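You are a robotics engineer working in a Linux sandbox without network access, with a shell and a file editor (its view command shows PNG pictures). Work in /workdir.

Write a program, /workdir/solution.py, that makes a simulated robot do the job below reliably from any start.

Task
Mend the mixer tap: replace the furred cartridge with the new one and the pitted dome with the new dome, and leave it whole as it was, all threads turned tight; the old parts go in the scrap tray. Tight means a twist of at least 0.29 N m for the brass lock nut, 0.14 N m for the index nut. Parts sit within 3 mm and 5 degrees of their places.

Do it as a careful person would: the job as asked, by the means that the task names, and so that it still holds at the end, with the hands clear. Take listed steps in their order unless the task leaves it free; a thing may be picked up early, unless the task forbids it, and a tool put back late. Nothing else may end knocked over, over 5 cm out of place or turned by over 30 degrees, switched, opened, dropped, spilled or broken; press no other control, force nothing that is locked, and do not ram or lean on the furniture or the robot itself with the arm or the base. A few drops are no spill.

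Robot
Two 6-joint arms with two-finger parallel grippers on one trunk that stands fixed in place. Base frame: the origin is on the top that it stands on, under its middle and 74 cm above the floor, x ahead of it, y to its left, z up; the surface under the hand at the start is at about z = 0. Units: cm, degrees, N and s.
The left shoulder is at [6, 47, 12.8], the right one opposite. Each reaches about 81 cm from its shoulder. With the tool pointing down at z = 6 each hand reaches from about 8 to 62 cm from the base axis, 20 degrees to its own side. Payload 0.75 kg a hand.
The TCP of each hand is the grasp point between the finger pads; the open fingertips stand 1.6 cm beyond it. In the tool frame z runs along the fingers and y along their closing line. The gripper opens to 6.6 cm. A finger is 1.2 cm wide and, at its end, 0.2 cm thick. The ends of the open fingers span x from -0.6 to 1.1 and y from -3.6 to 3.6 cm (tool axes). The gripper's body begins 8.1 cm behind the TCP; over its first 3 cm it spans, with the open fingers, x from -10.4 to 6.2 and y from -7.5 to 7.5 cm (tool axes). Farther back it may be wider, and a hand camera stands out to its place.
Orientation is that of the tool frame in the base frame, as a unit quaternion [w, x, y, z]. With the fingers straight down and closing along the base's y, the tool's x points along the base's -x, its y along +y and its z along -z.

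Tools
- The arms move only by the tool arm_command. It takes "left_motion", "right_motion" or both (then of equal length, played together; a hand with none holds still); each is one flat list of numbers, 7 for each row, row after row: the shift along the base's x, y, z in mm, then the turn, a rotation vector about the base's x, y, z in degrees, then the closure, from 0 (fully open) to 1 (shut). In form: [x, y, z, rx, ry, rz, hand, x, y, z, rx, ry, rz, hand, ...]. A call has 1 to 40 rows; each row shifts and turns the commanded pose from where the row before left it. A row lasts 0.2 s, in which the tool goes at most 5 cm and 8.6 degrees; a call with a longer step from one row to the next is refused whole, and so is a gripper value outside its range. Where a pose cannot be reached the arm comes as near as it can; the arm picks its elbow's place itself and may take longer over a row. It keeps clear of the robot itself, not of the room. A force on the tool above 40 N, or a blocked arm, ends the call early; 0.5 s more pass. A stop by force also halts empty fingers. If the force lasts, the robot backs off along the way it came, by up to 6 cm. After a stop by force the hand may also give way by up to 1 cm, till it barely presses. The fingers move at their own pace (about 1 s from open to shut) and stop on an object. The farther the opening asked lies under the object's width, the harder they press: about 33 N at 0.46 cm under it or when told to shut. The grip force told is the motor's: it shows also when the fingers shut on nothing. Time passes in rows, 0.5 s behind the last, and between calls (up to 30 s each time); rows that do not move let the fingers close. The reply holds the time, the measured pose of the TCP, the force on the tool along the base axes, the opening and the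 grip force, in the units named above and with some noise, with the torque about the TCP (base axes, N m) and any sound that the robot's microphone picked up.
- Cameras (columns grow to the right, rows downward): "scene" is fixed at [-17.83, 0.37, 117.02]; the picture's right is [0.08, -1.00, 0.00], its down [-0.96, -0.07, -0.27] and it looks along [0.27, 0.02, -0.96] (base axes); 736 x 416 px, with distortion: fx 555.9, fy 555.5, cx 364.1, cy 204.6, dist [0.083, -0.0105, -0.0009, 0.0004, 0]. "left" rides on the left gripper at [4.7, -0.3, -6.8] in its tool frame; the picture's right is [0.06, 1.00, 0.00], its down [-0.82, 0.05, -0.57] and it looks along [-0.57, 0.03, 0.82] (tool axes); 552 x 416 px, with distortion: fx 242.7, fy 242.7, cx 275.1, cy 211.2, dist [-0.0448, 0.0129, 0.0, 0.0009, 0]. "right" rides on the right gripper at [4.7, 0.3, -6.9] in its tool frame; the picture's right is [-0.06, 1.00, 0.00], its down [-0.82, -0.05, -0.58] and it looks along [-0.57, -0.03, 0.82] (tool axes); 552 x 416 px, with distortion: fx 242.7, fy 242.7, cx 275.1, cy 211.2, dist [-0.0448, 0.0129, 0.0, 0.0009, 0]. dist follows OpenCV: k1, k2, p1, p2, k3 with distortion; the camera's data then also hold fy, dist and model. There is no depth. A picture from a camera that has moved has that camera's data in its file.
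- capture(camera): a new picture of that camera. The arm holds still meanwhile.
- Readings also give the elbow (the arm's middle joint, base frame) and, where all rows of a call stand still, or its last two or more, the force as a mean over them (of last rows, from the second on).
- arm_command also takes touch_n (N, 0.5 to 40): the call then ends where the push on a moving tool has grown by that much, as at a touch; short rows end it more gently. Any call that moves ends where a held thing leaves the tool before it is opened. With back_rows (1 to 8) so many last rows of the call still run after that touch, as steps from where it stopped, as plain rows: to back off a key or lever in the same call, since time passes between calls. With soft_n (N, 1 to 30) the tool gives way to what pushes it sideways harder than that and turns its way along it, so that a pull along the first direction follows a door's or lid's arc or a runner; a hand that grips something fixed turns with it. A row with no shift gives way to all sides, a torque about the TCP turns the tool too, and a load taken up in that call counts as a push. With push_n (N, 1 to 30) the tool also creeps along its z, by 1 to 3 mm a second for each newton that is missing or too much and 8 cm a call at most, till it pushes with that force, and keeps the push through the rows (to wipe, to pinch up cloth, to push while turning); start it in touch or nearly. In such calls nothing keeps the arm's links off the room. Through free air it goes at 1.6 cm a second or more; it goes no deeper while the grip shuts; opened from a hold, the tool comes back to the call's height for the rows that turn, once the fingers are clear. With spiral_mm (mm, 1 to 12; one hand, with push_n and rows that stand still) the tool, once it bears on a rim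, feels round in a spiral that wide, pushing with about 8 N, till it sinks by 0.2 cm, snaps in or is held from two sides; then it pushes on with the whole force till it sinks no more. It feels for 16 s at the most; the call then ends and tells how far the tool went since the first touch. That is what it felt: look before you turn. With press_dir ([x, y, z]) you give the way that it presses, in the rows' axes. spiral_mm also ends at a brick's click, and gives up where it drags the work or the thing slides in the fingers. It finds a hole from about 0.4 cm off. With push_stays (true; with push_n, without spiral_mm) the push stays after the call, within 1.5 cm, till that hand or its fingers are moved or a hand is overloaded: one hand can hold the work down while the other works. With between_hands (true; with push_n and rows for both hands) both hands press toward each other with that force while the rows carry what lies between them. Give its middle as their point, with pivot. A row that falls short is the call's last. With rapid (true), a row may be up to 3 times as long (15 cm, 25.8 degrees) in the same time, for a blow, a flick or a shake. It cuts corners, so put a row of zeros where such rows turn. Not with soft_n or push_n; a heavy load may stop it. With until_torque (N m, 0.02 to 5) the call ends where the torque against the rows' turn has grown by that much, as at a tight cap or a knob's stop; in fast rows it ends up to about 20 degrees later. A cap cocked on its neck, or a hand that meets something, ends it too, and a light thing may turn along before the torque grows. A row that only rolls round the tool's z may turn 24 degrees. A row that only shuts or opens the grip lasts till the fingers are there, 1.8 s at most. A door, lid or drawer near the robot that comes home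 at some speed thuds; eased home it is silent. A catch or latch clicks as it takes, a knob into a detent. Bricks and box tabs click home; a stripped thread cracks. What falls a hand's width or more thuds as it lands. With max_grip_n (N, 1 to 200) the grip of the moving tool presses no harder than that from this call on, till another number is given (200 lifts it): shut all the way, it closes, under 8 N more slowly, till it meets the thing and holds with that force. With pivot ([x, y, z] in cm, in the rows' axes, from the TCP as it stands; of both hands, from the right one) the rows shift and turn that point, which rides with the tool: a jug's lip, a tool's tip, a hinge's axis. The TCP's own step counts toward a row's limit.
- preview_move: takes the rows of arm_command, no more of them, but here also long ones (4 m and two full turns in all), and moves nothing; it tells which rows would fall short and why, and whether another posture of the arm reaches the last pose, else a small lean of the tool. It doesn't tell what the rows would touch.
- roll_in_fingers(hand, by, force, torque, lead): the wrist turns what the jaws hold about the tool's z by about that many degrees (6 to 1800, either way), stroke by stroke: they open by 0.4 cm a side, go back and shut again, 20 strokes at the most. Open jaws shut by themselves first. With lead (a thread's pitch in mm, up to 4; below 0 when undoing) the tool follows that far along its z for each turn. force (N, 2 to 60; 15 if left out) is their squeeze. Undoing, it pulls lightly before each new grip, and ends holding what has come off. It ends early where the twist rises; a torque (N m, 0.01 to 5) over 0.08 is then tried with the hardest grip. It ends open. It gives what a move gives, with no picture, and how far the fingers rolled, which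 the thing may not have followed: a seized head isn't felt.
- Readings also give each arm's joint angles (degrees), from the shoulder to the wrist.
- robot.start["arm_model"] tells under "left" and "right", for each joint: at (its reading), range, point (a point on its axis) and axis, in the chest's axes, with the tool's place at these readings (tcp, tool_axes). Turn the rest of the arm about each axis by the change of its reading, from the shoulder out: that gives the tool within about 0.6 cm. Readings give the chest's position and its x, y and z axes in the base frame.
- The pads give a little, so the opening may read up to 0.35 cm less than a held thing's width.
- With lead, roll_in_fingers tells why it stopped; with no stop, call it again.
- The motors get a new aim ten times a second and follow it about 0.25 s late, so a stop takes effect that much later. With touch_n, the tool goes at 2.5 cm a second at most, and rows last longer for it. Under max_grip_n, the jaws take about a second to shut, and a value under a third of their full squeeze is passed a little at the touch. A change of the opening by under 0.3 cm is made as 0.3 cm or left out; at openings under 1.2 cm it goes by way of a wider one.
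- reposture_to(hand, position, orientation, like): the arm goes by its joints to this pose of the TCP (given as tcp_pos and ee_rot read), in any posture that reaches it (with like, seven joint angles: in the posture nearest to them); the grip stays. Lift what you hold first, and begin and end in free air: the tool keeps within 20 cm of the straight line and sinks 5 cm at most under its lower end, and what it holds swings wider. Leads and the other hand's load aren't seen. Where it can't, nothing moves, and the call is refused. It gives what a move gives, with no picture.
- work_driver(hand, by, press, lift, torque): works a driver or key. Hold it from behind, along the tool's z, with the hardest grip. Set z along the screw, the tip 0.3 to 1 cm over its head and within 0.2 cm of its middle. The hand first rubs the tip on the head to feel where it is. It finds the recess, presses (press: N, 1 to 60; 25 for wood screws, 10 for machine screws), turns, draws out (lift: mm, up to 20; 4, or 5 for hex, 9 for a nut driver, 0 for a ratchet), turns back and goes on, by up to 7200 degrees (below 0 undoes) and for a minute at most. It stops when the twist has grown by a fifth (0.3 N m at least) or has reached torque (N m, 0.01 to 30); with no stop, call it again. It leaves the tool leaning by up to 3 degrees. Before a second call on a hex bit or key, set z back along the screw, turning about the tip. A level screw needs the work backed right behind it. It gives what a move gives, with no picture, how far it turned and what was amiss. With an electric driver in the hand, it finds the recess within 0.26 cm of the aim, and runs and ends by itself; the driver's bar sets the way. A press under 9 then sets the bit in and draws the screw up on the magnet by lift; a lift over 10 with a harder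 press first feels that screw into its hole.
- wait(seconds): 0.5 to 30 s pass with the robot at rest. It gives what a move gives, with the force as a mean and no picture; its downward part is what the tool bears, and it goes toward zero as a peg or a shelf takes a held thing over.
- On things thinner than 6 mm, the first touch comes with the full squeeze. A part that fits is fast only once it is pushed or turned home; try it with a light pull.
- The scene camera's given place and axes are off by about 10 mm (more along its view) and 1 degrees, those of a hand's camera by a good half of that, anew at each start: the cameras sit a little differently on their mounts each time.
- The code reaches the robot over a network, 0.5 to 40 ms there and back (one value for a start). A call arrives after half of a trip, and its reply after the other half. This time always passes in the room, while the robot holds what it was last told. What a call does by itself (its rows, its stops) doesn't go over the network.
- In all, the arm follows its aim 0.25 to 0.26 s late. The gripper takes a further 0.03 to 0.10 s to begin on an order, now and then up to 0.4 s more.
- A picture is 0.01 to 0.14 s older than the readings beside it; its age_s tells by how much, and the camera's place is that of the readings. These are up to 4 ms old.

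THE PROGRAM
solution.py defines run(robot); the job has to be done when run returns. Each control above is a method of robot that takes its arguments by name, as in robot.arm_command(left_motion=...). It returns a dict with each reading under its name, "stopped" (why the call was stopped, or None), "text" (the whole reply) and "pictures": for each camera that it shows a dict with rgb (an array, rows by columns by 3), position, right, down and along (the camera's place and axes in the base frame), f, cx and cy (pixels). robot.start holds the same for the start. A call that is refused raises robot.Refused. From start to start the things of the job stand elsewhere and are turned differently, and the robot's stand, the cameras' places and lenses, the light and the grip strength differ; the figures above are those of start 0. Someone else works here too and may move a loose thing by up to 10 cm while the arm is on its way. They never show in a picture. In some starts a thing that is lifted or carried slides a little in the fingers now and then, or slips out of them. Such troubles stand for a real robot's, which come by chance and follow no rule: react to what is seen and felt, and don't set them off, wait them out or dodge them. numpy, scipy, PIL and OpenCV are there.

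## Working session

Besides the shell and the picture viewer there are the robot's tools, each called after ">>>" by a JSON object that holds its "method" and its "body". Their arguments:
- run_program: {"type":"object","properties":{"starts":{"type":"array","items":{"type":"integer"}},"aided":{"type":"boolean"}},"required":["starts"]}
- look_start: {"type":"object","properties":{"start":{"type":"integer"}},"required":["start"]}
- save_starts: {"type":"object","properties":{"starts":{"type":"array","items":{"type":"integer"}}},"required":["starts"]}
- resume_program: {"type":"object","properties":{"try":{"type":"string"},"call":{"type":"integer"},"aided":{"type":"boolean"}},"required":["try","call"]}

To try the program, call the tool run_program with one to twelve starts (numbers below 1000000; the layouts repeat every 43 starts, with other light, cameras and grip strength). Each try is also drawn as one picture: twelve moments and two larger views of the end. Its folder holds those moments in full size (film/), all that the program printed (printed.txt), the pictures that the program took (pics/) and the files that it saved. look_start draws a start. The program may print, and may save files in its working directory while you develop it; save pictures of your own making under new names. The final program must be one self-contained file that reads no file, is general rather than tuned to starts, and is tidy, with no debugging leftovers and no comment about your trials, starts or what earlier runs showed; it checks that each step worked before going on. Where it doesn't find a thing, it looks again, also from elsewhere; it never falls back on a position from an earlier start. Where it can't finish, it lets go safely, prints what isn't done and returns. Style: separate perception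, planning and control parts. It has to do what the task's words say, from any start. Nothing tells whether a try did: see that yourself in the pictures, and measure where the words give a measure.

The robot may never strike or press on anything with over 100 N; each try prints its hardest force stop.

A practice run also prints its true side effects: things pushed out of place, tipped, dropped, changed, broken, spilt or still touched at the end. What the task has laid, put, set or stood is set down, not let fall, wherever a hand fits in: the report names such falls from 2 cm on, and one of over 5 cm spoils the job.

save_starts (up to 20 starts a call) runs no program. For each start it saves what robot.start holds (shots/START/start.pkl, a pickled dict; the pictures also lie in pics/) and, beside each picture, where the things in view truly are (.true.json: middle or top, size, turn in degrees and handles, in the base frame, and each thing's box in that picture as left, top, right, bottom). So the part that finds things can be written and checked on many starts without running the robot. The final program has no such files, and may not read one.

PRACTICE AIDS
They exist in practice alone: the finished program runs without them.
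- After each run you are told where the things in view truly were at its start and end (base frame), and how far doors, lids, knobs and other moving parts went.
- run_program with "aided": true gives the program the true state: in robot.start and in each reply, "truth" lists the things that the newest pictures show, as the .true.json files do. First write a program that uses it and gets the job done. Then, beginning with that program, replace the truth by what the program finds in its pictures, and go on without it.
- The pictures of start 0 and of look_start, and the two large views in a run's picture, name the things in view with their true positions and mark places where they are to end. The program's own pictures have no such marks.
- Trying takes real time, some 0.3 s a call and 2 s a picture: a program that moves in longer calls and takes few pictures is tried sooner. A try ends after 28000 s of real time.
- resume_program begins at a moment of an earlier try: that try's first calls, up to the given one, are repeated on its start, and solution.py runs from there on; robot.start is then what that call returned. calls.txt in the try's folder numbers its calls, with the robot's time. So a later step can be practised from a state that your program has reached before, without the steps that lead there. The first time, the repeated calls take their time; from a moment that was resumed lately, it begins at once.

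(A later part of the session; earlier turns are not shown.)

>>> {"method": "run_program", "body": {"starts": [411,368,325,402,403,360,406,363], "aided": true}}

```text
start 411: the program ran to its end; ended at 1553 s after 1329 calls; force stops 0; side effects: none; picture: runs/065_start411/film.png
truly, at the start (base frame, cm): new cartridge middle [18.1, -18.4, 5.0], turned 56.0 degrees; new dome middle [27.1, -14.1, 2.2], turned -56.0 degrees; tap lever middle [17.3, -2.0, 19.0], turned -150.0 degrees; index nut middle [19.0, -5.0, 20.5], turned -150.0 degrees; pitted dome middle [19.0, -5.0, 15.1], turned -150.0 degrees; mixer scrap top [31.9, -27.1, 0.4], turned -91.0 degrees; scrap tray middle [31.9, -27.1, 1.3], turned -91.0 degrees; large float middle [0.0, -29.0, 1.3], turned -79.0 degrees; tap leaflet middle [49.7, 15.4, 13.3], turned -107.0 degrees
truly, at the end (base frame, cm): new dome middle [19.1, -5.0, 15.1], turned 18.0 degrees; tap lever middle [17.3, -2.1, 19.0], turned -150.0 degrees; index nut middle [19.0, -5.0, 20.5], turned -66.0 degrees; furred cartridge middle [28.7, -23.8, 5.4], turned -135.0 degrees; pitted dome middle [34.0, -29.3, 2.6], turned 179.0 degrees; mixer scrap top [31.9, -27.1, 0.4], turned -91.0 degrees; easing oil cap middle [61.0, -63.0, 15.2], turned -103.0 degrees; scrap tray middle [31.9, -27.1, 1.3], turned -91.0 degrees; tap grease lid middle [59.0, -50.0, 4.2], turned -86.0 degrees; tap leaflet middle [49.7, 15.4, 13.3], turned -107.0 degrees; tap grease tub middle [59.0, -50.0, 2.4], turned -86.0 degrees
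Test drop; trying again.
The part left the fingers; trying again.
The lock nut is tightened to about 0.52 N m.
The index nut is tightened to about 0.32 N m.
The tap is mended.

start 368: the program ran to its end; ended at 1524 s after 1342 calls; force stops 0; side effects: none; picture: runs/065_start368/film.png
truly, at the start (base frame, cm): new cartridge middle [18.1, -18.4, 5.0], turned 56.0 degrees; new dome middle [27.1, -14.1, 2.2], turned -56.0 degrees; tap lever middle [17.3, -2.0, 19.0], turned -150.0 degrees; index nut middle [19.0, -5.0, 20.5], turned -150.0 degrees; pitted dome middle [19.0, -5.0, 15.1], turned -150.0 degrees; mixer scrap top [31.9, -27.1, 0.4], turned -91.0 degrees; scrap tray middle [31.9, -27.1, 1.3], turned -91.0 degrees; tap grease lid middle [59.0, -50.0, 4.2], turned -86.0 degrees; tap leaflet middle [49.7, 15.4, 13.3], turned -107.0 degrees
truly, at the end (base frame, cm): new dome middle [19.0, -5.0, 15.1], turned 19.0 degrees; tap lever middle [17.3, -2.0, 19.0], turned -150.0 degrees; index nut middle [19.0, -5.0, 20.5], turned -78.0 degrees; furred cartridge middle [28.8, -23.9, 5.4], turned -180.0 degrees; pitted dome middle [34.0, -29.4, 2.6], turned -180.0 degrees; mixer scrap top [31.9, -27.1, 0.4], turned -91.0 degrees; easing oil cap middle [61.0, -63.0, 15.2], turned -103.0 degrees; scrap tray middle [31.9, -27.1, 1.3], turned -91.0 degrees; tap grease lid middle [59.0, -50.0, 4.2], turned -86.0 degrees; tap leaflet middle [49.7, 15.4, 13.3], turned -107.0 degrees; tap grease tub middle [59.0, -50.0, 2.4], turned -86.0 degrees
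The part left the fingers; trying again.
Test drop; trying again.
The lock nut is tightened to about 0.55 N m.
The lever is not where it was; trying again.
The index nut is tightened to about 0.23 N m.
The tap is mended.

start 325: the program ran to its end; ended at 1412 s after 1241 calls; force stops 0; side effects: none; picture: runs/065_start325/film.png
truly, at the start (base frame, cm): new cartridge middle [18.1, -18.4, 5.0], turned 56.0 degrees; new dome middle [27.1, -14.1, 2.2], turned -56.0 degrees; tap lever middle [17.3, -2.0, 19.0], turned -150.0 degrees; index nut middle [19.0, -5.0, 20.5], turned -150.0 degrees; pitted dome middle [19.0, -5.0, 15.1], turned -150.0 degrees; mixer scrap top [31.9, -27.1, 0.4], turned -91.0 degrees; scrap tray middle [31.9, -27.1, 1.3], turned -91.0 degrees; tap leaflet middle [49.7, 15.4, 13.3], turned -107.0 degrees
truly, at the end (base frame, cm): new dome middle [19.1, -5.0, 15.1], turned 80.0 degrees; tap lever middle [17.2, -2.1, 19.0], turned -149.0 degrees; index nut middle [19.0, -5.0, 20.5], turned -32.0 degrees; furred cartridge middle [28.8, -23.8, 5.4], turned -131.0 degrees; pitted dome middle [34.0, -29.3, 2.6], turned 179.0 degrees; mixer scrap top [31.9, -27.1, 0.4], turned -91.0 degrees; easing oil cap middle [61.0, -63.0, 15.2], turned -103.0 degrees; scrap tray middle [31.9, -27.1, 1.3], turned -91.0 degrees; tap grease lid middle [59.0, -50.0, 4.2], turned -86.0 degrees; tap leaflet middle [49.7, 15.4, 13.3], turned -107.0 degrees
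Test drop; trying again.
The lock nut is tightened to about 0.53 N m.
The index nut is tightened to about 0.25 N m.
The tap is mended.

start 402: the program ran to its end; ended at 1777 s after 1451 calls; force stops 0; side effects: none; picture: runs/065_start402/film.png
truly, at the start (base frame, cm): new cartridge middle [45.6, -14.6, 5.0], turned 138.0 degrees; new dome middle [54.7, -16.0, 2.2], turned -122.0 degrees; tap lever middle [27.3, -2.0, 19.0], turned -150.0 degrees; index nut middle [29.0, -5.0, 20.5], turned -150.0 degrees; pitted dome middle [29.0, -5.0, 15.1], turned -150.0 degrees; mixer scrap top [27.2, -37.7, 0.4], turned -83.0 degrees; scrap tray middle [27.2, -37.7, 1.3], turned -83.0 degrees; large float middle [10.0, -29.0, 1.3], turned -79.0 degrees
truly, at the end (base frame, cm): new dome middle [29.0, -4.9, 15.1], turned -91.0 degrees; tap lever middle [27.3, -2.0, 19.0], turned -151.0 degrees; index nut middle [29.0, -5.0, 20.5], turned -104.0 degrees; furred cartridge middle [30.0, -34.2, 5.4], turned -167.0 degrees; pitted dome middle [25.4, -40.1, 2.6], turned -165.0 degrees; mixer scrap top [27.2, -37.7, 0.4], turned -83.0 degrees; scrap tray middle [27.2, -37.7, 1.3], turned -83.0 degrees; large float middle [10.0, -29.0, 1.3], turned -79.0 degrees
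The part left the fingers; trying again.
Test drop; trying again.
The part left the fingers; trying again.
The lock nut is tightened to about 0.57 N m.
The index nut is tightened to about 0.38 N m.
The tap is mended.

start 403: the program ran to its end; ended at 1391 s after 1260 calls; force stops 0; side effects: none; picture: runs/065_start403/film.png
truly, at the start (base frame, cm): new cartridge middle [27.7, -23.3, 5.0], turned -171.0 degrees; new dome middle [28.1, -14.5, 2.2], turned 27.0 degrees; tap lever middle [17.3, -2.0, 19.0], turned -150.0 degrees; index nut middle [19.0, -5.0, 20.5], turned -150.0 degrees; pitted dome middle [19.0, -5.0, 15.1], turned -150.0 degrees; mixer scrap top [23.7, -36.3, 0.4], turned -78.0 degrees; scrap tray middle [23.7, -36.3, 1.3], turned -78.0 degrees; tap leaflet middle [39.9, 13.6, 13.3], turned -76.0 degrees; tap grease lid middle [59.0, -50.0, 4.2], turned -86.0 degrees
truly, at the end (base frame, cm): new dome middle [19.0, -5.1, 15.1], turned 162.0 degrees; tap lever middle [17.3, -2.0, 19.0], turned -151.0 degrees; index nut middle [19.0, -5.0, 20.5], turned 128.0 degrees; furred cartridge middle [26.0, -32.7, 5.4], turned -179.0 degrees; pitted dome middle [21.9, -39.1, 2.6], turned 105.0 degrees; mixer scrap top [23.7, -36.3, 0.4], turned -78.0 degrees; scrap tray middle [23.7, -36.3, 1.3], turned -78.0 degrees; easing oil cap middle [61.0, -63.0, 15.2], turned -103.0 degrees; tap grease lid middle [59.0, -50.0, 4.2], turned -86.0 degrees; tap leaflet middle [39.9, 13.6, 13.3], turned -76.0 degrees; tap grease tub middle [59.0, -50.0, 2.4], turned -86.0 degrees
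Test drop; trying again.
The lock nut is tightened to about 0.53 N m.
The index nut is tightened to about 0.28 N m.
The tap is mended.

start 360: the program ran to its end; ended at 1401 s after 1265 calls; force stops 0; side effects: none; picture: runs/065_start360/film.png
truly, at the start (base frame, cm): new cartridge middle [27.7, -23.3, 5.0], turned -171.0 degrees; new dome middle [28.1, -14.5, 2.2], turned 27.0 degrees; tap lever middle [17.3, -2.0, 19.0], turned -150.0 degrees; index nut middle [19.0, -5.0, 20.5], turned -150.0 degrees; pitted dome middle [19.0, -5.0, 15.1], turned -150.0 degrees; mixer scrap top [23.7, -36.3, 0.4], turned -78.0 degrees; scrap tray middle [23.7, -36.3, 1.3], turned -78.0 degrees; tap leaflet middle [39.9, 13.6, 13.3], turned -76.0 degrees
truly, at the end (base frame, cm): new dome middle [19.0, -5.0, 15.1], turned -18.0 degrees; tap lever middle [17.3, -2.0, 19.0], turned -150.0 degrees; index nut middle [19.0, -5.0, 20.5], turned -61.0 degrees; furred cartridge middle [25.9, -32.6, 5.4], turned -166.0 degrees; pitted dome middle [21.7, -38.9, 2.6], turned 179.0 degrees; mixer scrap top [23.7, -36.3, 0.4], turned -78.0 degrees; scrap tray middle [23.7, -36.3, 1.3], turned -78.0 degrees; easing oil cap middle [61.0, -63.0, 15.2], turned -103.0 degrees; tap grease lid middle [59.0, -50.0, 4.2], turned -86.0 degrees; tap leaflet middle [39.9, 13.6, 13.3], turned -76.0 degrees; tap grease tub middle [59.0, -50.0, 2.4], turned -86.0 degrees
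Test drop; trying again.
The lock nut is tightened to about 0.54 N m.
The index nut is tightened to about 0.27 N m.
The tap is mended.

start 406: the program ran to its end; ended at 3968 s after 2530 calls; force stops 0; side effects: none; picture: runs/065_start406/film.png
truly, at the start (base frame, cm): new cartridge middle [9.6, -11.4, 5.0], turned 46.0 degrees; new dome middle [14.4, -0.7, 2.2], turned 162.0 degrees; tap lever middle [22.3, 3.0, 19.0], turned -150.0 degrees; index nut middle [24.0, 0.0, 20.5], turned -150.0 degrees; pitted dome middle [24.0, 0.0, 15.1], turned -150.0 degrees; mixer scrap top [20.6, -29.3, 0.4], turned 29.0 degrees; tap leaflet middle [42.1, 39.7, 13.3], turned -76.0 degrees; scrap tray middle [20.6, -29.3, 1.3], turned 29.0 degrees; large float middle [5.0, -24.0, 1.3], turned -79.0 degrees
truly, at the end (base frame, cm): new cartridge middle [24.0, 0.0, 15.6], turned 16.0 degrees; new dome middle [24.0, 0.1, 15.1], turned -153.0 degrees; tap lever middle [22.2, 2.9, 19.0], turned -149.0 degrees; index nut middle [24.0, 0.0, 20.5], turned -64.0 degrees; furred cartridge middle [21.8, -25.1, 5.4], turned -136.0 degrees; pitted dome middle [19.8, -32.2, 2.6], turned 32.0 degrees; mixer scrap top [20.6, -29.3, 0.4], turned 29.0 degrees; tap leaflet middle [42.1, 39.7, 13.3], turned -76.0 degrees; scrap tray middle [20.6, -29.3, 1.3], turned 29.0 degrees; easing oil cap middle [66.0, -58.0, 15.2], turned -103.0 degrees
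Test drop; trying again.
The fingers don't hold the furred cartridge; trying again.
The fingers don't hold the furred cartridge; trying again.
The fingers don't hold the furred cartridge; trying again.
The lock nut is tightened to about 0.51 N m.
The index nut is tightened to about 0.25 N m.
The tap is mended.

start 363: the program ran to its end; ended at 1426 s after 1198 calls; force stops 0; side effects: none; picture: runs/065_start363/film.png
truly, at the start (base frame, cm): new cartridge middle [9.6, -11.4, 5.0], turned 46.0 degrees; new dome middle [14.4, -0.7, 2.2], turned 162.0 degrees; tap lever middle [22.3, 3.0, 19.0], turned -150.0 degrees; index nut middle [24.0, 0.0, 20.5], turned -150.0 degrees; pitted dome middle [24.0, 0.0, 15.1], turned -150.0 degrees; mixer scrap top [20.6, -29.3, 0.4], turned 29.0 degrees; tap leaflet middle [42.1, 39.7, 13.3], turned -76.0 degrees; scrap tray middle [20.6, -29.3, 1.3], turned 29.0 degrees; large float middle [5.0, -24.0, 1.3], turned -79.0 degrees
truly, at the end (base frame, cm): new dome middle [24.0, 0.1, 15.1], turned -153.0 degrees; tap lever middle [22.3, 3.0, 19.0], turned -151.0 degrees; index nut middle [24.0, 0.0, 20.5], turned -66.0 degrees; furred cartridge middle [21.8, -25.1, 5.4], turned -148.0 degrees; pitted dome middle [19.7, -32.3, 2.6], turned -151.0 degrees; mixer scrap top [20.6, -29.3, 0.4], turned 29.0 degrees; tap leaflet middle [42.1, 39.7, 13.3], turned -76.0 degrees; scrap tray middle [20.6, -29.3, 1.3], turned 29.0 degrees; easing oil cap middle [66.0, -58.0, 15.2], turned -103.0 degrees
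Test drop; trying again.
The lock nut is tightened to about 0.57 N m.
The index nut is tightened to about 0.26 N m.
The tap is mended.
```

```bash
cd /workdir; for s in 411 368 325 402 403 360 363; do echo == $s; grep -h "GAP\|NEIGH\|TROUBLE\|find_fallen\|USE" runs/065_start$s/log.txt | cut -c1-200; done; echo == 406; awk '/GAP/{p=1} p' runs/065_start406/log.txt | grep -h "GAP\|NEIGH\|TROUBLE\|find_fallen\|USE\|> seek\|> pick\|close\|grasp\|> install\|> locate\|set_down" | cut -c1-210 | head -120
```

```text
== 411
 422  GAP lock nut [ 21.94 -16.75   4.34]
 451      find_fallen [42, 43, 44] [ 22.04 -16.43   0.  ] [ 22.34 -16.19  -0.1 ]/0 s0.71 all ['0.71', '0.24', '0.47'] mid [ 22.34 -16.19   1.55] [([22.3, -16.0, 1.7], 0)] 2s OK
 451   !! TROUBLE in pick the fingers can't get at the lock nut p [ 24.39 -17.05   9.33] w 6.59
 451  NEIGHBOURS lock nut ['new cartridge', 'new dome']
 568      find_fallen [60, 61, 62] [ 22.35 -16.3    0.  ] [ 22.29 -16.19  -0.11]/-0 s0.74 all ['0.74', '0.22', '0.50'] mid [ 22.29 -16.19   1.54] [([22.3, -16.0, 1.7], 0)] 2s OK
 754    !! TROUBLE in lower_onto_tap the part left the fingers p [ 44.48 -41.05  13.89] w 0.0
 782      find_fallen [85, 86, 87] [ 42.78 -43.39   0.  ] [ 42.66 -43.28  -0.28]/0 s0.75 all ['0.75', '0.18', '0.50'] mid [ 42.66 -43.28   1.37] [([42.7, -43.2, 1.7], 0)] 2s OK
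== 368
 371   !! TROUBLE in detach the part left the fingers p [19.01 -5.06 21.11] w 0.41
 435  GAP lock nut [ 21.91 -16.81   4.51]
 464      find_fallen [45, 46, 47] [ 22.36 -16.69   0.  ] [ 22.15 -16.85  -0.08]/0 s0.69 all ['0.69', '0.25', '0.47'] mid [ 22.15 -16.85   1.57] [([22.2, -16.6, 1.7], 0)] 2s OK
 464   !! TROUBLE in pick the fingers can't get at the lock nut p [ 24.56 -17.34   9.23] w 6.58
 464  NEIGHBOURS lock nut ['new cartridge', 'new dome']
 587      find_fallen [63, 64, 65] [ 22.28 -16.74   0.  ] [ 22.09 -16.85  -0.12]/-0 s0.70 all ['0.70', '0.21', '0.47'] mid [ 22.09 -16.85   1.53] [([22.2, -16.6, 1.7], 0)] 2s OK
1015    !! TROUBLE in grip the lever is not where it was p [ 48.43 -30.64   5.22] w 6.06
== 325
 201  GAP index nut [ 20.96 -17.2    2.5 ]
 230      find_fallen [26, 27, 28] [ 21.88 -19.32   0.  ] [ 21.5  -18.57   1.11]/side-69 s0.46 all ['0.00', '0.46', '0.24'] mid [ 21.79 -19.31   1.11] [([21.8, -19.1, 1.2], 90)] 1s OK
 297      find_fallen [35, 36, 37] [  5.04 -19.36   0.  ] [  4.92 -19.37   0.01]/-0 s0.64 all ['0.64', '0.30', '0.49'] mid [  4.92 -19.37   0.81] [([4.9, -19.2, 0.8], 0)] 1s OK
== 402
 386    !! TROUBLE in slide the part left the fingers p [29.03 -4.7  18.35] w 2.31
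 446  GAP lock nut [ 50.1  -14.63   1.66]
 475      find_fallen [45, 46, 47] [ 50.05 -14.65   0.  ] [ 50.09 -14.68  -0.04]/0 s0.69 all ['0.69', '0.22', '0.46'] mid [ 50.09 -14.68   1.61] [([49.9, -15.3, 1.7], 0)] 2s OK
 673    !! TROUBLE in lower_onto_tap the part left the fingers p [ 37.17 -21.89  24.79] w 0.0
 723      find_fallen [76, 77, 78] [ 24.93 -15.36   0.  ] [ 25.04 -15.16   3.26]/y-180/t0 s0.67 all ['0.52', '0.27', '0.67'] mid [ 25.04 -15.16   1.61] [] 2s OK
 794      find_fallen [85, 86, 87] [ 41.04 -19.82   0.  ] [ 41.82 -18.48   2.37]/side-120 s0.72 all ['0.16', '0.72', '0.16'] mid [ 40.99 -19.9    2.37] [([40.7, -20.3, 2.4], 90)] 2s OK
== 403
 204  GAP index nut [ 27.95 -20.01   2.6 ]
 234      find_fallen [26, 27, 28] [ 28.74 -19.84   0.  ] [ 28.59 -19.94  -0.14]/-0 s0.44 all ['0.44', '0.22', '0.29'] mid [ 28.59 -19.94   0.66] [([28.7, -20.1, 0.8], 0)] 1s OK
== 360
 289  GAP pitted dome [ 27.99 -18.28   1.57]
 325    find_fallen [38, 39, 40] [ 27.54 -19.25   0.  ] [ 27.67 -16.9    2.63]/side-92 s0.59 all ['0.18', '0.59', '0.21'] mid [ 27.58 -19.1    2.63] [([27.7, -19.2, 2.7], 90)] 2s OK
 351      find_fallen [44, 45, 46] [ 27.56 -19.23   0.  ] [ 27.72 -16.89   2.67]/side-93 s0.58 all ['0.19', '0.58', '0.22'] mid [ 27.59 -19.08   2.67] [([27.7, -19.2, 2.7], 90)] 2s OK
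== 363
 411  GAP lock nut [11.52 -7.39  1.28]
 440      find_fallen [42, 43, 44] [11.6  -6.94  0.  ] [11.47 -7.08 -0.07]/0 s0.67 all ['0.67', '0.24', '0.43'] mid [11.47 -7.08  1.58] [([11.3, -7.3, 1.7], 0)] 2s OK
== 406
 475  GAP furred cartridge [11.07 -8.    1.52]
 481  > locate_tray
 488  > locate furred cartridge
 488   > seek_fallen furred cartridge [11.08 -8.03  0.  ]/0
 514    find_fallen [50, 51, 52] [  5.43 -26.67   0.  ] [  4.14 -24.51  10.11]/y-180/t0 s0.19 all ['0.08', '0.06', '0.19'] mid [  4.14 -24.51   5.11] [([11.0, -8.2, 5.0], 0)] 5s OK
 556    find_fallen [61, 62, 63] [10.64 -7.89  0.  ] [  9.71 -11.2   -0.05]/-0 s0.58 all ['0.58', '0.03', '0.12'] mid [  9.71 -11.2    4.95] [([11.0, -8.2, 5.0], 0)] 5s OK
 569    find_fallen [64, 65, 66] [  6.53 -21.6    0.  ] [  3.77 -22.55   9.87]/y-180/t0 s0.20 all ['0.07', '0.06', '0.20'] mid [  3.77 -22.55   4.87] [([11.0, -8.2, 5.0], 0)] 6s OK
 569    > seek_standing furred cartridge [11.08 -8.03  0.  ]/0
 590    find_fallen [69, 70, 71] [11.13 -7.94  0.  ] [  9.74 -11.21  -0.07]/-0 s0.57 all ['0.57', '0.00', '0.12'] mid [  9.74 -11.21   4.93] [([11.0, -8.2, 5.0], 0)] 5s OK
 590   USE left
 631   > seek_fallen furred cartridge [11.08 -8.03  0.  ]/0
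 680    > seek_standing furred cartridge [11.08 -8.03  0.  ]/0
 700    find_fallen [96, 97, 98] [11.12 -8.04  0.  ] [11.08 -8.04 -0.03]/-0 s0.51 all ['0.51', '0.01', '0.15'] mid [11.08 -8.04  4.97] [([11.0, -8.2, 5.0], 0)] 5s OK
 700  > pick furred cartridge
 700   USE right
 702    > locate furred cartridge
 702     > seek_fallen furred cartridge [11.08 -8.04 -0.03]/-0
 726      find_fallen [102, 103, 104] [  5.88 -21.79   0.  ] [  2.98 -22.61  10.13]/y-180/t0 s0.20 all ['0.07', '0.06', '0.20'] mid [  2.98 -22.61   5.13] [([11.0, -8.2, 5.0], 0)] 5s OK
 726     fallen_grasp 2 [  2.39 -22.02   6.23]/y-225/t40
 738      close 30.00 -> 0.00
 738      !! TROUBLE in grip the fingers don't hold the furred cartridge p [  2.37 -22.06   6.09] w 0.0
 742  > locate_tray
 749  > locate furred cartridge
 749   > seek_fallen furred cartridge [  2.98 -22.61  10.13]/y-180/t0
 772    find_fallen [110, 111, 112] [  5.59 -22.63   0.  ] [  2.1  -22.45  10.  ]/y-180/t0 s0.13 all ['0.00', '0.03', '0.13'] mid [  2.1  -22.45   5.  ] [([11.0, -8.2, 5.0], 0)] 6s NO
 787    find_fallen [113, 114, 115] [  4.87 -25.25   0.  ] [  3.24 -24.05  10.1 ]/y-180/t0 s0.15 all ['0.08', '0.07', '0.15'] mid [  3.24 -24.05   5.1 ] [([11.0, -8.2, 5.0], 0)] 6s NO
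 811    find_fallen [119, 120, 121] [  6.33 -24.37   0.  ] [  2.19 -22.94  10.03]/y-180/t0 s0.14 all ['0.00', '0.06', '0.14'] mid [  2.19 -22.94   5.03] [([11.0, -8.2, 5.0], 0)] 6s NO
 827    find_fallen [122, 123, 124] [  7.92 -24.45   0.  ] [ 13.07 -28.24  10.07]/y-180/t0 s0.15 all ['0.07', '0.07', '0.15'] mid [ 13.07 -28.24   5.07] [([11.0, -8.2, 5.0], 0)] 6s NO
 842    find_fallen [125, 126, 127] [ 8.19 -8.3   0.  ] [  9.71 -11.2   -0.05]/0 s0.61 all ['0.61', '0.00', '0.12'] mid [  9.71 -11.2    4.95] [([11.0, -8.2, 5.0], 0)] 5s OK
 867    find_fallen [131, 132, 133] [ 11.93 -12.34   0.  ] [  9.72 -11.18  -0.05]/-0 s0.62 all ['0.62', '0.10', '0.11'] mid [  9.72 -11.18   4.95] [([11.0, -8.2, 5.0], 0)] 6s OK
 879    > seek_standing furred cartridge [  2.98 -22.61  10.13]/y-180/t0
 900    find_fallen [139, 140, 141] [11.09 -7.98  0.  ] [  9.7  -11.21  -0.03]/0 s0.56 all ['0.56', '0.00', '0.13'] mid [  9.7  -11.21   4.97] [([11.0, -8.2, 5.0], 0)] 6s OK
 900   USE left
 903   > seek_fallen furred cartridge [  2.98 -22.61  10.13]/y-180/t0
 936    > seek_standing furred cartridge [  2.98 -22.61  10.13]/y-180/t0
 968    find_fallen [155, 156, 157] [11.14 -8.05  0.  ] [11.07 -8.04 -0.02]/-0 s0.51 all ['0.51', '0.01', '0.15'] mid [11.07 -8.04  4.98] [([11.0, -8.2, 5.0], 0)] 6s OK
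 968  > pick furred cartridge
 968   USE right
 970    > locate furred cartridge
 970     > seek_fallen furred cartridge [11.07 -8.04 -0.02]/-0
 993      find_fallen [161, 162, 163] [  6.4  -22.31   0.  ] [  3.26 -22.68   9.93]/y-180/t0 s0.20 all ['0.07', '0.06', '0.20'] mid [  3.26 -22.68   4.93] [([11.0, -8.2, 5.0], 0)] 6s OK
1006      find_fallen [164, 165, 166] [  6.04 -25.     0.  ] [  3.02 -23.69  10.04]/y-180/t0 s0.19 all ['0.08', '0.07', '0.19'] mid [  3.02 -23.69   5.04] [([11.0, -8.2, 5.0], 0)] 6s OK
1006     fallen_grasp 2 [  2.6  -22.97   6.15]/y-240/t40
1018      close 30.00 -> 0.00
1018      !! TROUBLE in grip the fingers don't hold the furred cartridge p [  2.58 -23.     5.96] w 0.0
1022  > locate_tray
1029  > locate furred cartridge
1029   > seek_fallen furred cartridge [  3.02 -23.69  10.04]/y-180/t0
1052    find_fallen [172, 173, 174] [  3.34 -25.73   0.  ] [  2.68 -24.44   9.95]/y-180/t0 s0.14 all ['0.08', '0.06', '0.14'] mid [  2.68 -24.44   4.95] [([11.0, -8.2, 5.0], 0)] 5s NO
1068    find_fallen [175, 176, 177] [  5.6 -22.6   0. ] [  5.45 -27.14  10.17]/y-180/t0 s0.11 all ['0.00', '0.05', '0.11'] mid [  5.45 -27.14   5.17] [([11.0, -8.2, 5.0], 0)] 6s NO
1083    find_fallen [178, 179, 180] [  5.65 -25.06   0.  ] [  3.1  -23.68  10.16]/y-180/t0 s0.17 all ['0.08', '0.06', '0.17'] mid [  3.1  -23.68   5.16] [([11.0, -8.2, 5.0], 0)] 6s NO
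1107    find_fallen [184, 185, 186] [  7.89 -24.9    0.  ] [  4.56 -24.37  -0.14]/-0 s0.07 all ['0.07', '0.06', '0.02'] mid [  4.56 -24.37   4.86] [([11.0, -8.2, 5.0], 0)] 5s NO
1122    find_fallen [187, 188, 189] [ 9.19 -8.06  0.  ] [  9.7  -11.2   -0.07]/-0 s0.56 all ['0.56', '0.07', '0.16'] mid [  9.7  -11.2    4.93] [([11.0, -8.2, 5.0], 0)] 5s OK
1146    > seek_standing furred cartridge [  3.02 -23.69  10.04]/y-180/t0
1192    find_fallen [206, 207, 208] [11.11 -7.91  0.  ] [  9.72 -11.2   -0.04]/-0 s0.56 all ['0.56', '0.00', '0.12'] mid [  9.72 -11.2    4.96] [([11.0, -8.2, 5.0], 0)] 5s OK
1192   USE left
1195   > seek_fallen furred cartridge [  3.02 -23.69  10.04]/y-180/t0
1221    > seek_standing furred cartridge [  3.02 -23.69  10.04]/y-180/t0
1253    find_fallen [221, 222, 223] [11.15 -8.03  0.  ] [11.06 -8.06  0.  ]/-0 s0.50 all ['0.50', '0.01', '0.15'] mid [11.06 -8.06  5.  ] [([11.0, -8.2, 5.0], 0)] 5s OK
1253  > pick furred cartridge
1253   USE right
1256    > locate furred cartridge
1256     > seek_fallen furred cartridge [11.06 -8.06  0.  ]/-0
1280      find_fallen [227, 228, 229] [  6.32 -22.32   0.  ] [  3.22 -22.69   9.79]/y-180/t0 s0.19 all ['0.07', '0.06', '0.19'] mid [  3.22 -22.69   4.79] [([11.0, -8.2, 5.0], 0)] 5s OK
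1293      find_fallen [230, 231, 232] [  6.05 -25.03   0.  ] [  2.9  -23.48  10.14]/y-180/t0 s0.21 all ['0.08', '0.07', '0.21'] mid [  2.9  -23.48   5.14] [([11.0, -8.2, 5.0], 0)] 5s OK
1293     fallen_grasp 2 [  2.49 -22.75   6.25]/y-240/t40
1305      close 30.00 -> 0.00
1305      !! TROUBLE in grip the fingers don't hold the furred cartridge p [  2.51 -22.83   6.13] w 0.0
1309  > locate_tray
1316  > locate furred cartridge
1316   > seek_fallen furred cartridge [  2.9  -23.48  10.14]/y-180/t0
1339    find_fallen [238, 239, 240] [  5.57 -23.02   0.  ] [  3.08 -23.04   9.87]/y-180/t0 s0.16 all ['0.08', '0.06', '0.16'] mid [  3.08 -23.04   4.87] [([11.0, -8.2, 5.0], 0)] 5s NO
1354    find_fallen [241, 242, 243] [  4.48 -26.2    0.  ] [  2.26 -24.15   9.82]/y-180/t0 s0.11 all ['0.00', '0.07', '0.11'] mid [  2.26 -24.15   4.82] [([11.0, -8.2, 5.0], 0)] 5s NO
1369    find_fallen [244, 245, 246] [ 9.79 -7.68  0.  ] [  9.72 -11.2   -0.05]/-0 s0.43 all ['0.43', '0.00', '0.16'] mid [  9.72 -11.2    4.95] [([11.0, -8.2, 5.0], 0)] 5s OK
1393    find_fallen [250, 251, 252] [  5.91 -24.55   0.  ] [  3.19 -23.49  10.07]/y-180/t0 s0.18 all ['0.08', '0.06', '0.18'] mid [  3.19 -23.49   5.07] [([11.0, -8.2, 5.0], 0)] 5s NO
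1409    find_fallen [253, 254, 255] [  7.87 -24.64   0.  ] [  4.52 -24.18  -0.05]/0 s0.08 all ['0.08', '0.00', '0.02'] mid [  4.52 -24.18   4.95] [([11.0, -8.2, 5.0], 0)] 6s NO
1431    > seek_standing furred cartridge [  2.9  -23.48  10.14]/y-180/t0
1479    find_fallen [272, 273, 274] [11.1  -7.91  0.  ] [  9.73 -11.2   -0.06]/-0 s0.57 all ['0.57', '0.00', '0.12'] mid [  9.73 -11.2    4.94] [([11.0, -8.2, 5.0], 0)] 6s OK
1479   USE left
1481   > seek_fallen furred cartridge [  2.9  -23.48  10.14]/y-180/t0
1514    > seek_standing furred cartridge [  2.9  -23.48  10.14]/y-180/t0
1542    find_fallen [287, 288, 289] [11.14 -8.03  0.  ] [11.08 -8.03 -0.02]/-0 s0.49 all ['0.49', '0.01', '0.14'] mid [11.08 -8.03  4.98] [([11.0, -8.2, 5.0], 0)] 5s OK
1542  > pick furred cartridge
1542   USE right
1545    > locate furred cartridge
1545     > seek_fallen furred cartridge [11.08 -8.03 -0.02]/-0
1569      find_fallen [293, 294, 295] [  5.65 -23.15   0.  ] [  5.44 -27.19  10.03]/y-180/t0 s0.10 all ['0.00', '0.06', '0.10'] mid [  5.44 -27.19   5.03] [([11.0, -8.2, 5.0], 0)] 5s NO
1589      find_fallen [297, 298, 299] [  5.43 -26.67   0.  ] [  2.59 -24.19   9.95]/y-180/t0 s0.12 all ['0.08', '0.07', '0.12'] mid [  2.59 -24.19   4.95] [([11.0, -8.2, 5.0], 0)] 5s NO
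1632      find_fallen [308, 309, 310] [10.51 -8.    0.  ] [  9.7  -11.19  -0.08]/-0 s0.57 all ['0.57', '0.00', '0.12'] mid [  9.7  -11.19   4.92] [([11.0, -8.2, 5.0], 0)] 5s OK
1647      find_fallen [311, 312, 313] [  3.4  -25.75   0.  ] [  2.69 -24.15   9.72]/y-180/t0 s0.17 all ['0.08', '0.06', '0.17'] mid [  2.69 -24.15   4.72] [([11.0, -8.2, 5.0], 0)] 5s NO
1647      > seek_standing furred cartridge [11.08 -8.03 -0.02]/-0
1669      find_fallen [316, 317, 318] [11.09 -7.96  0.  ] [  9.71 -11.2   -0.05]/-0 s0.57 all ['0.57', '0.00', '0.15'] mid [  9.71 -11.2    4.95] [([11.0, -8.2, 5.0], 0)] 5s OK
1669     USE left
1673     > seek_fallen furred cartridge [11.08 -8.03 -0.02]/-0
1725      > seek_standing furred cartridge [11.08 -8.03 -0.02]/-0
1744      find_fallen [332, 333, 334] [11.11 -8.03  0.  ] [11.06 -8.04 -0.04]/-0 s0.50 all ['0.50', '0.02', '0.16'] mid [11.06 -8.04  4.96] [([11.0, -8.2, 5.0], 0)] 5s OK
1744   USE right
1746    > locate furred cartridge
1746     > seek_fallen furred cartridge [11.06 -8.04 -0.04]/-0
1771      find_fallen [338, 339, 340] [  5.59 -23.15   0.  ] [  3.39 -23.18  10.02]/y-180/t0 s0.16 all ['0.00', '0.02', '0.16'] mid [  3.39 -23.18   5.02] [([11.0, -8.2, 5.0], 0)] 5s NO
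1791      find_fallen [342, 343, 344] [  5.39 -26.69   0.  ] [  5.35 -28.72   9.98]/y-180/t0 s0.09 all ['0.08', '0.07', '0.09'] mid [  5.35 -28.72   4.98] [([11.0, -8.2, 5.0], 0)] 5s NO
1839      find_fallen [353, 354, 355] [10.61 -8.01  0.  ] [  9.71 -11.2   -0.08]/0 s0.57 all ['0.57', '0.03', '0.16'] mid [  9.71 -11.2    4.92] [([11.0, -8.2, 5.0], 0)] 5s OK
1839      > seek_standing furred cartridge [11.06 -8.04 -0.04]/-0
1861      find_fallen [358, 359, 360] [11.11 -7.95  0.  ] [11.08 -7.95 -0.08]/0 s0.54 all ['0.54', '0.00', '0.14'] mid [11.08 -7.95  4.92] [([11.0, -8.2, 5.0], 0)] 5s OK
1877    close 30.00 -> 3.36
1880   > locate_tray
1888   > set_down [ 22.22 -24.7    0.4 ]/15
1904 > install new cartridge
1904  > pick new cartridge
1904    > locate new cartridge
1904     > seek_standing new cartridge [  9.59 -11.23  -0.13]/0
1921    close 30.00 -> 3.36
1966 > install lock nut
1966  > pick lock nut
1966    > locate lock nut
1966     > seek_standing lock nut [ 39.13 -32.96   0.  ]/-165
1987    close 30.00 -> 4.74
2032    close 30.00 -> 4.74
2049    close 30.00 -> 4.67
2061    close 30.00 -> 4.74
```

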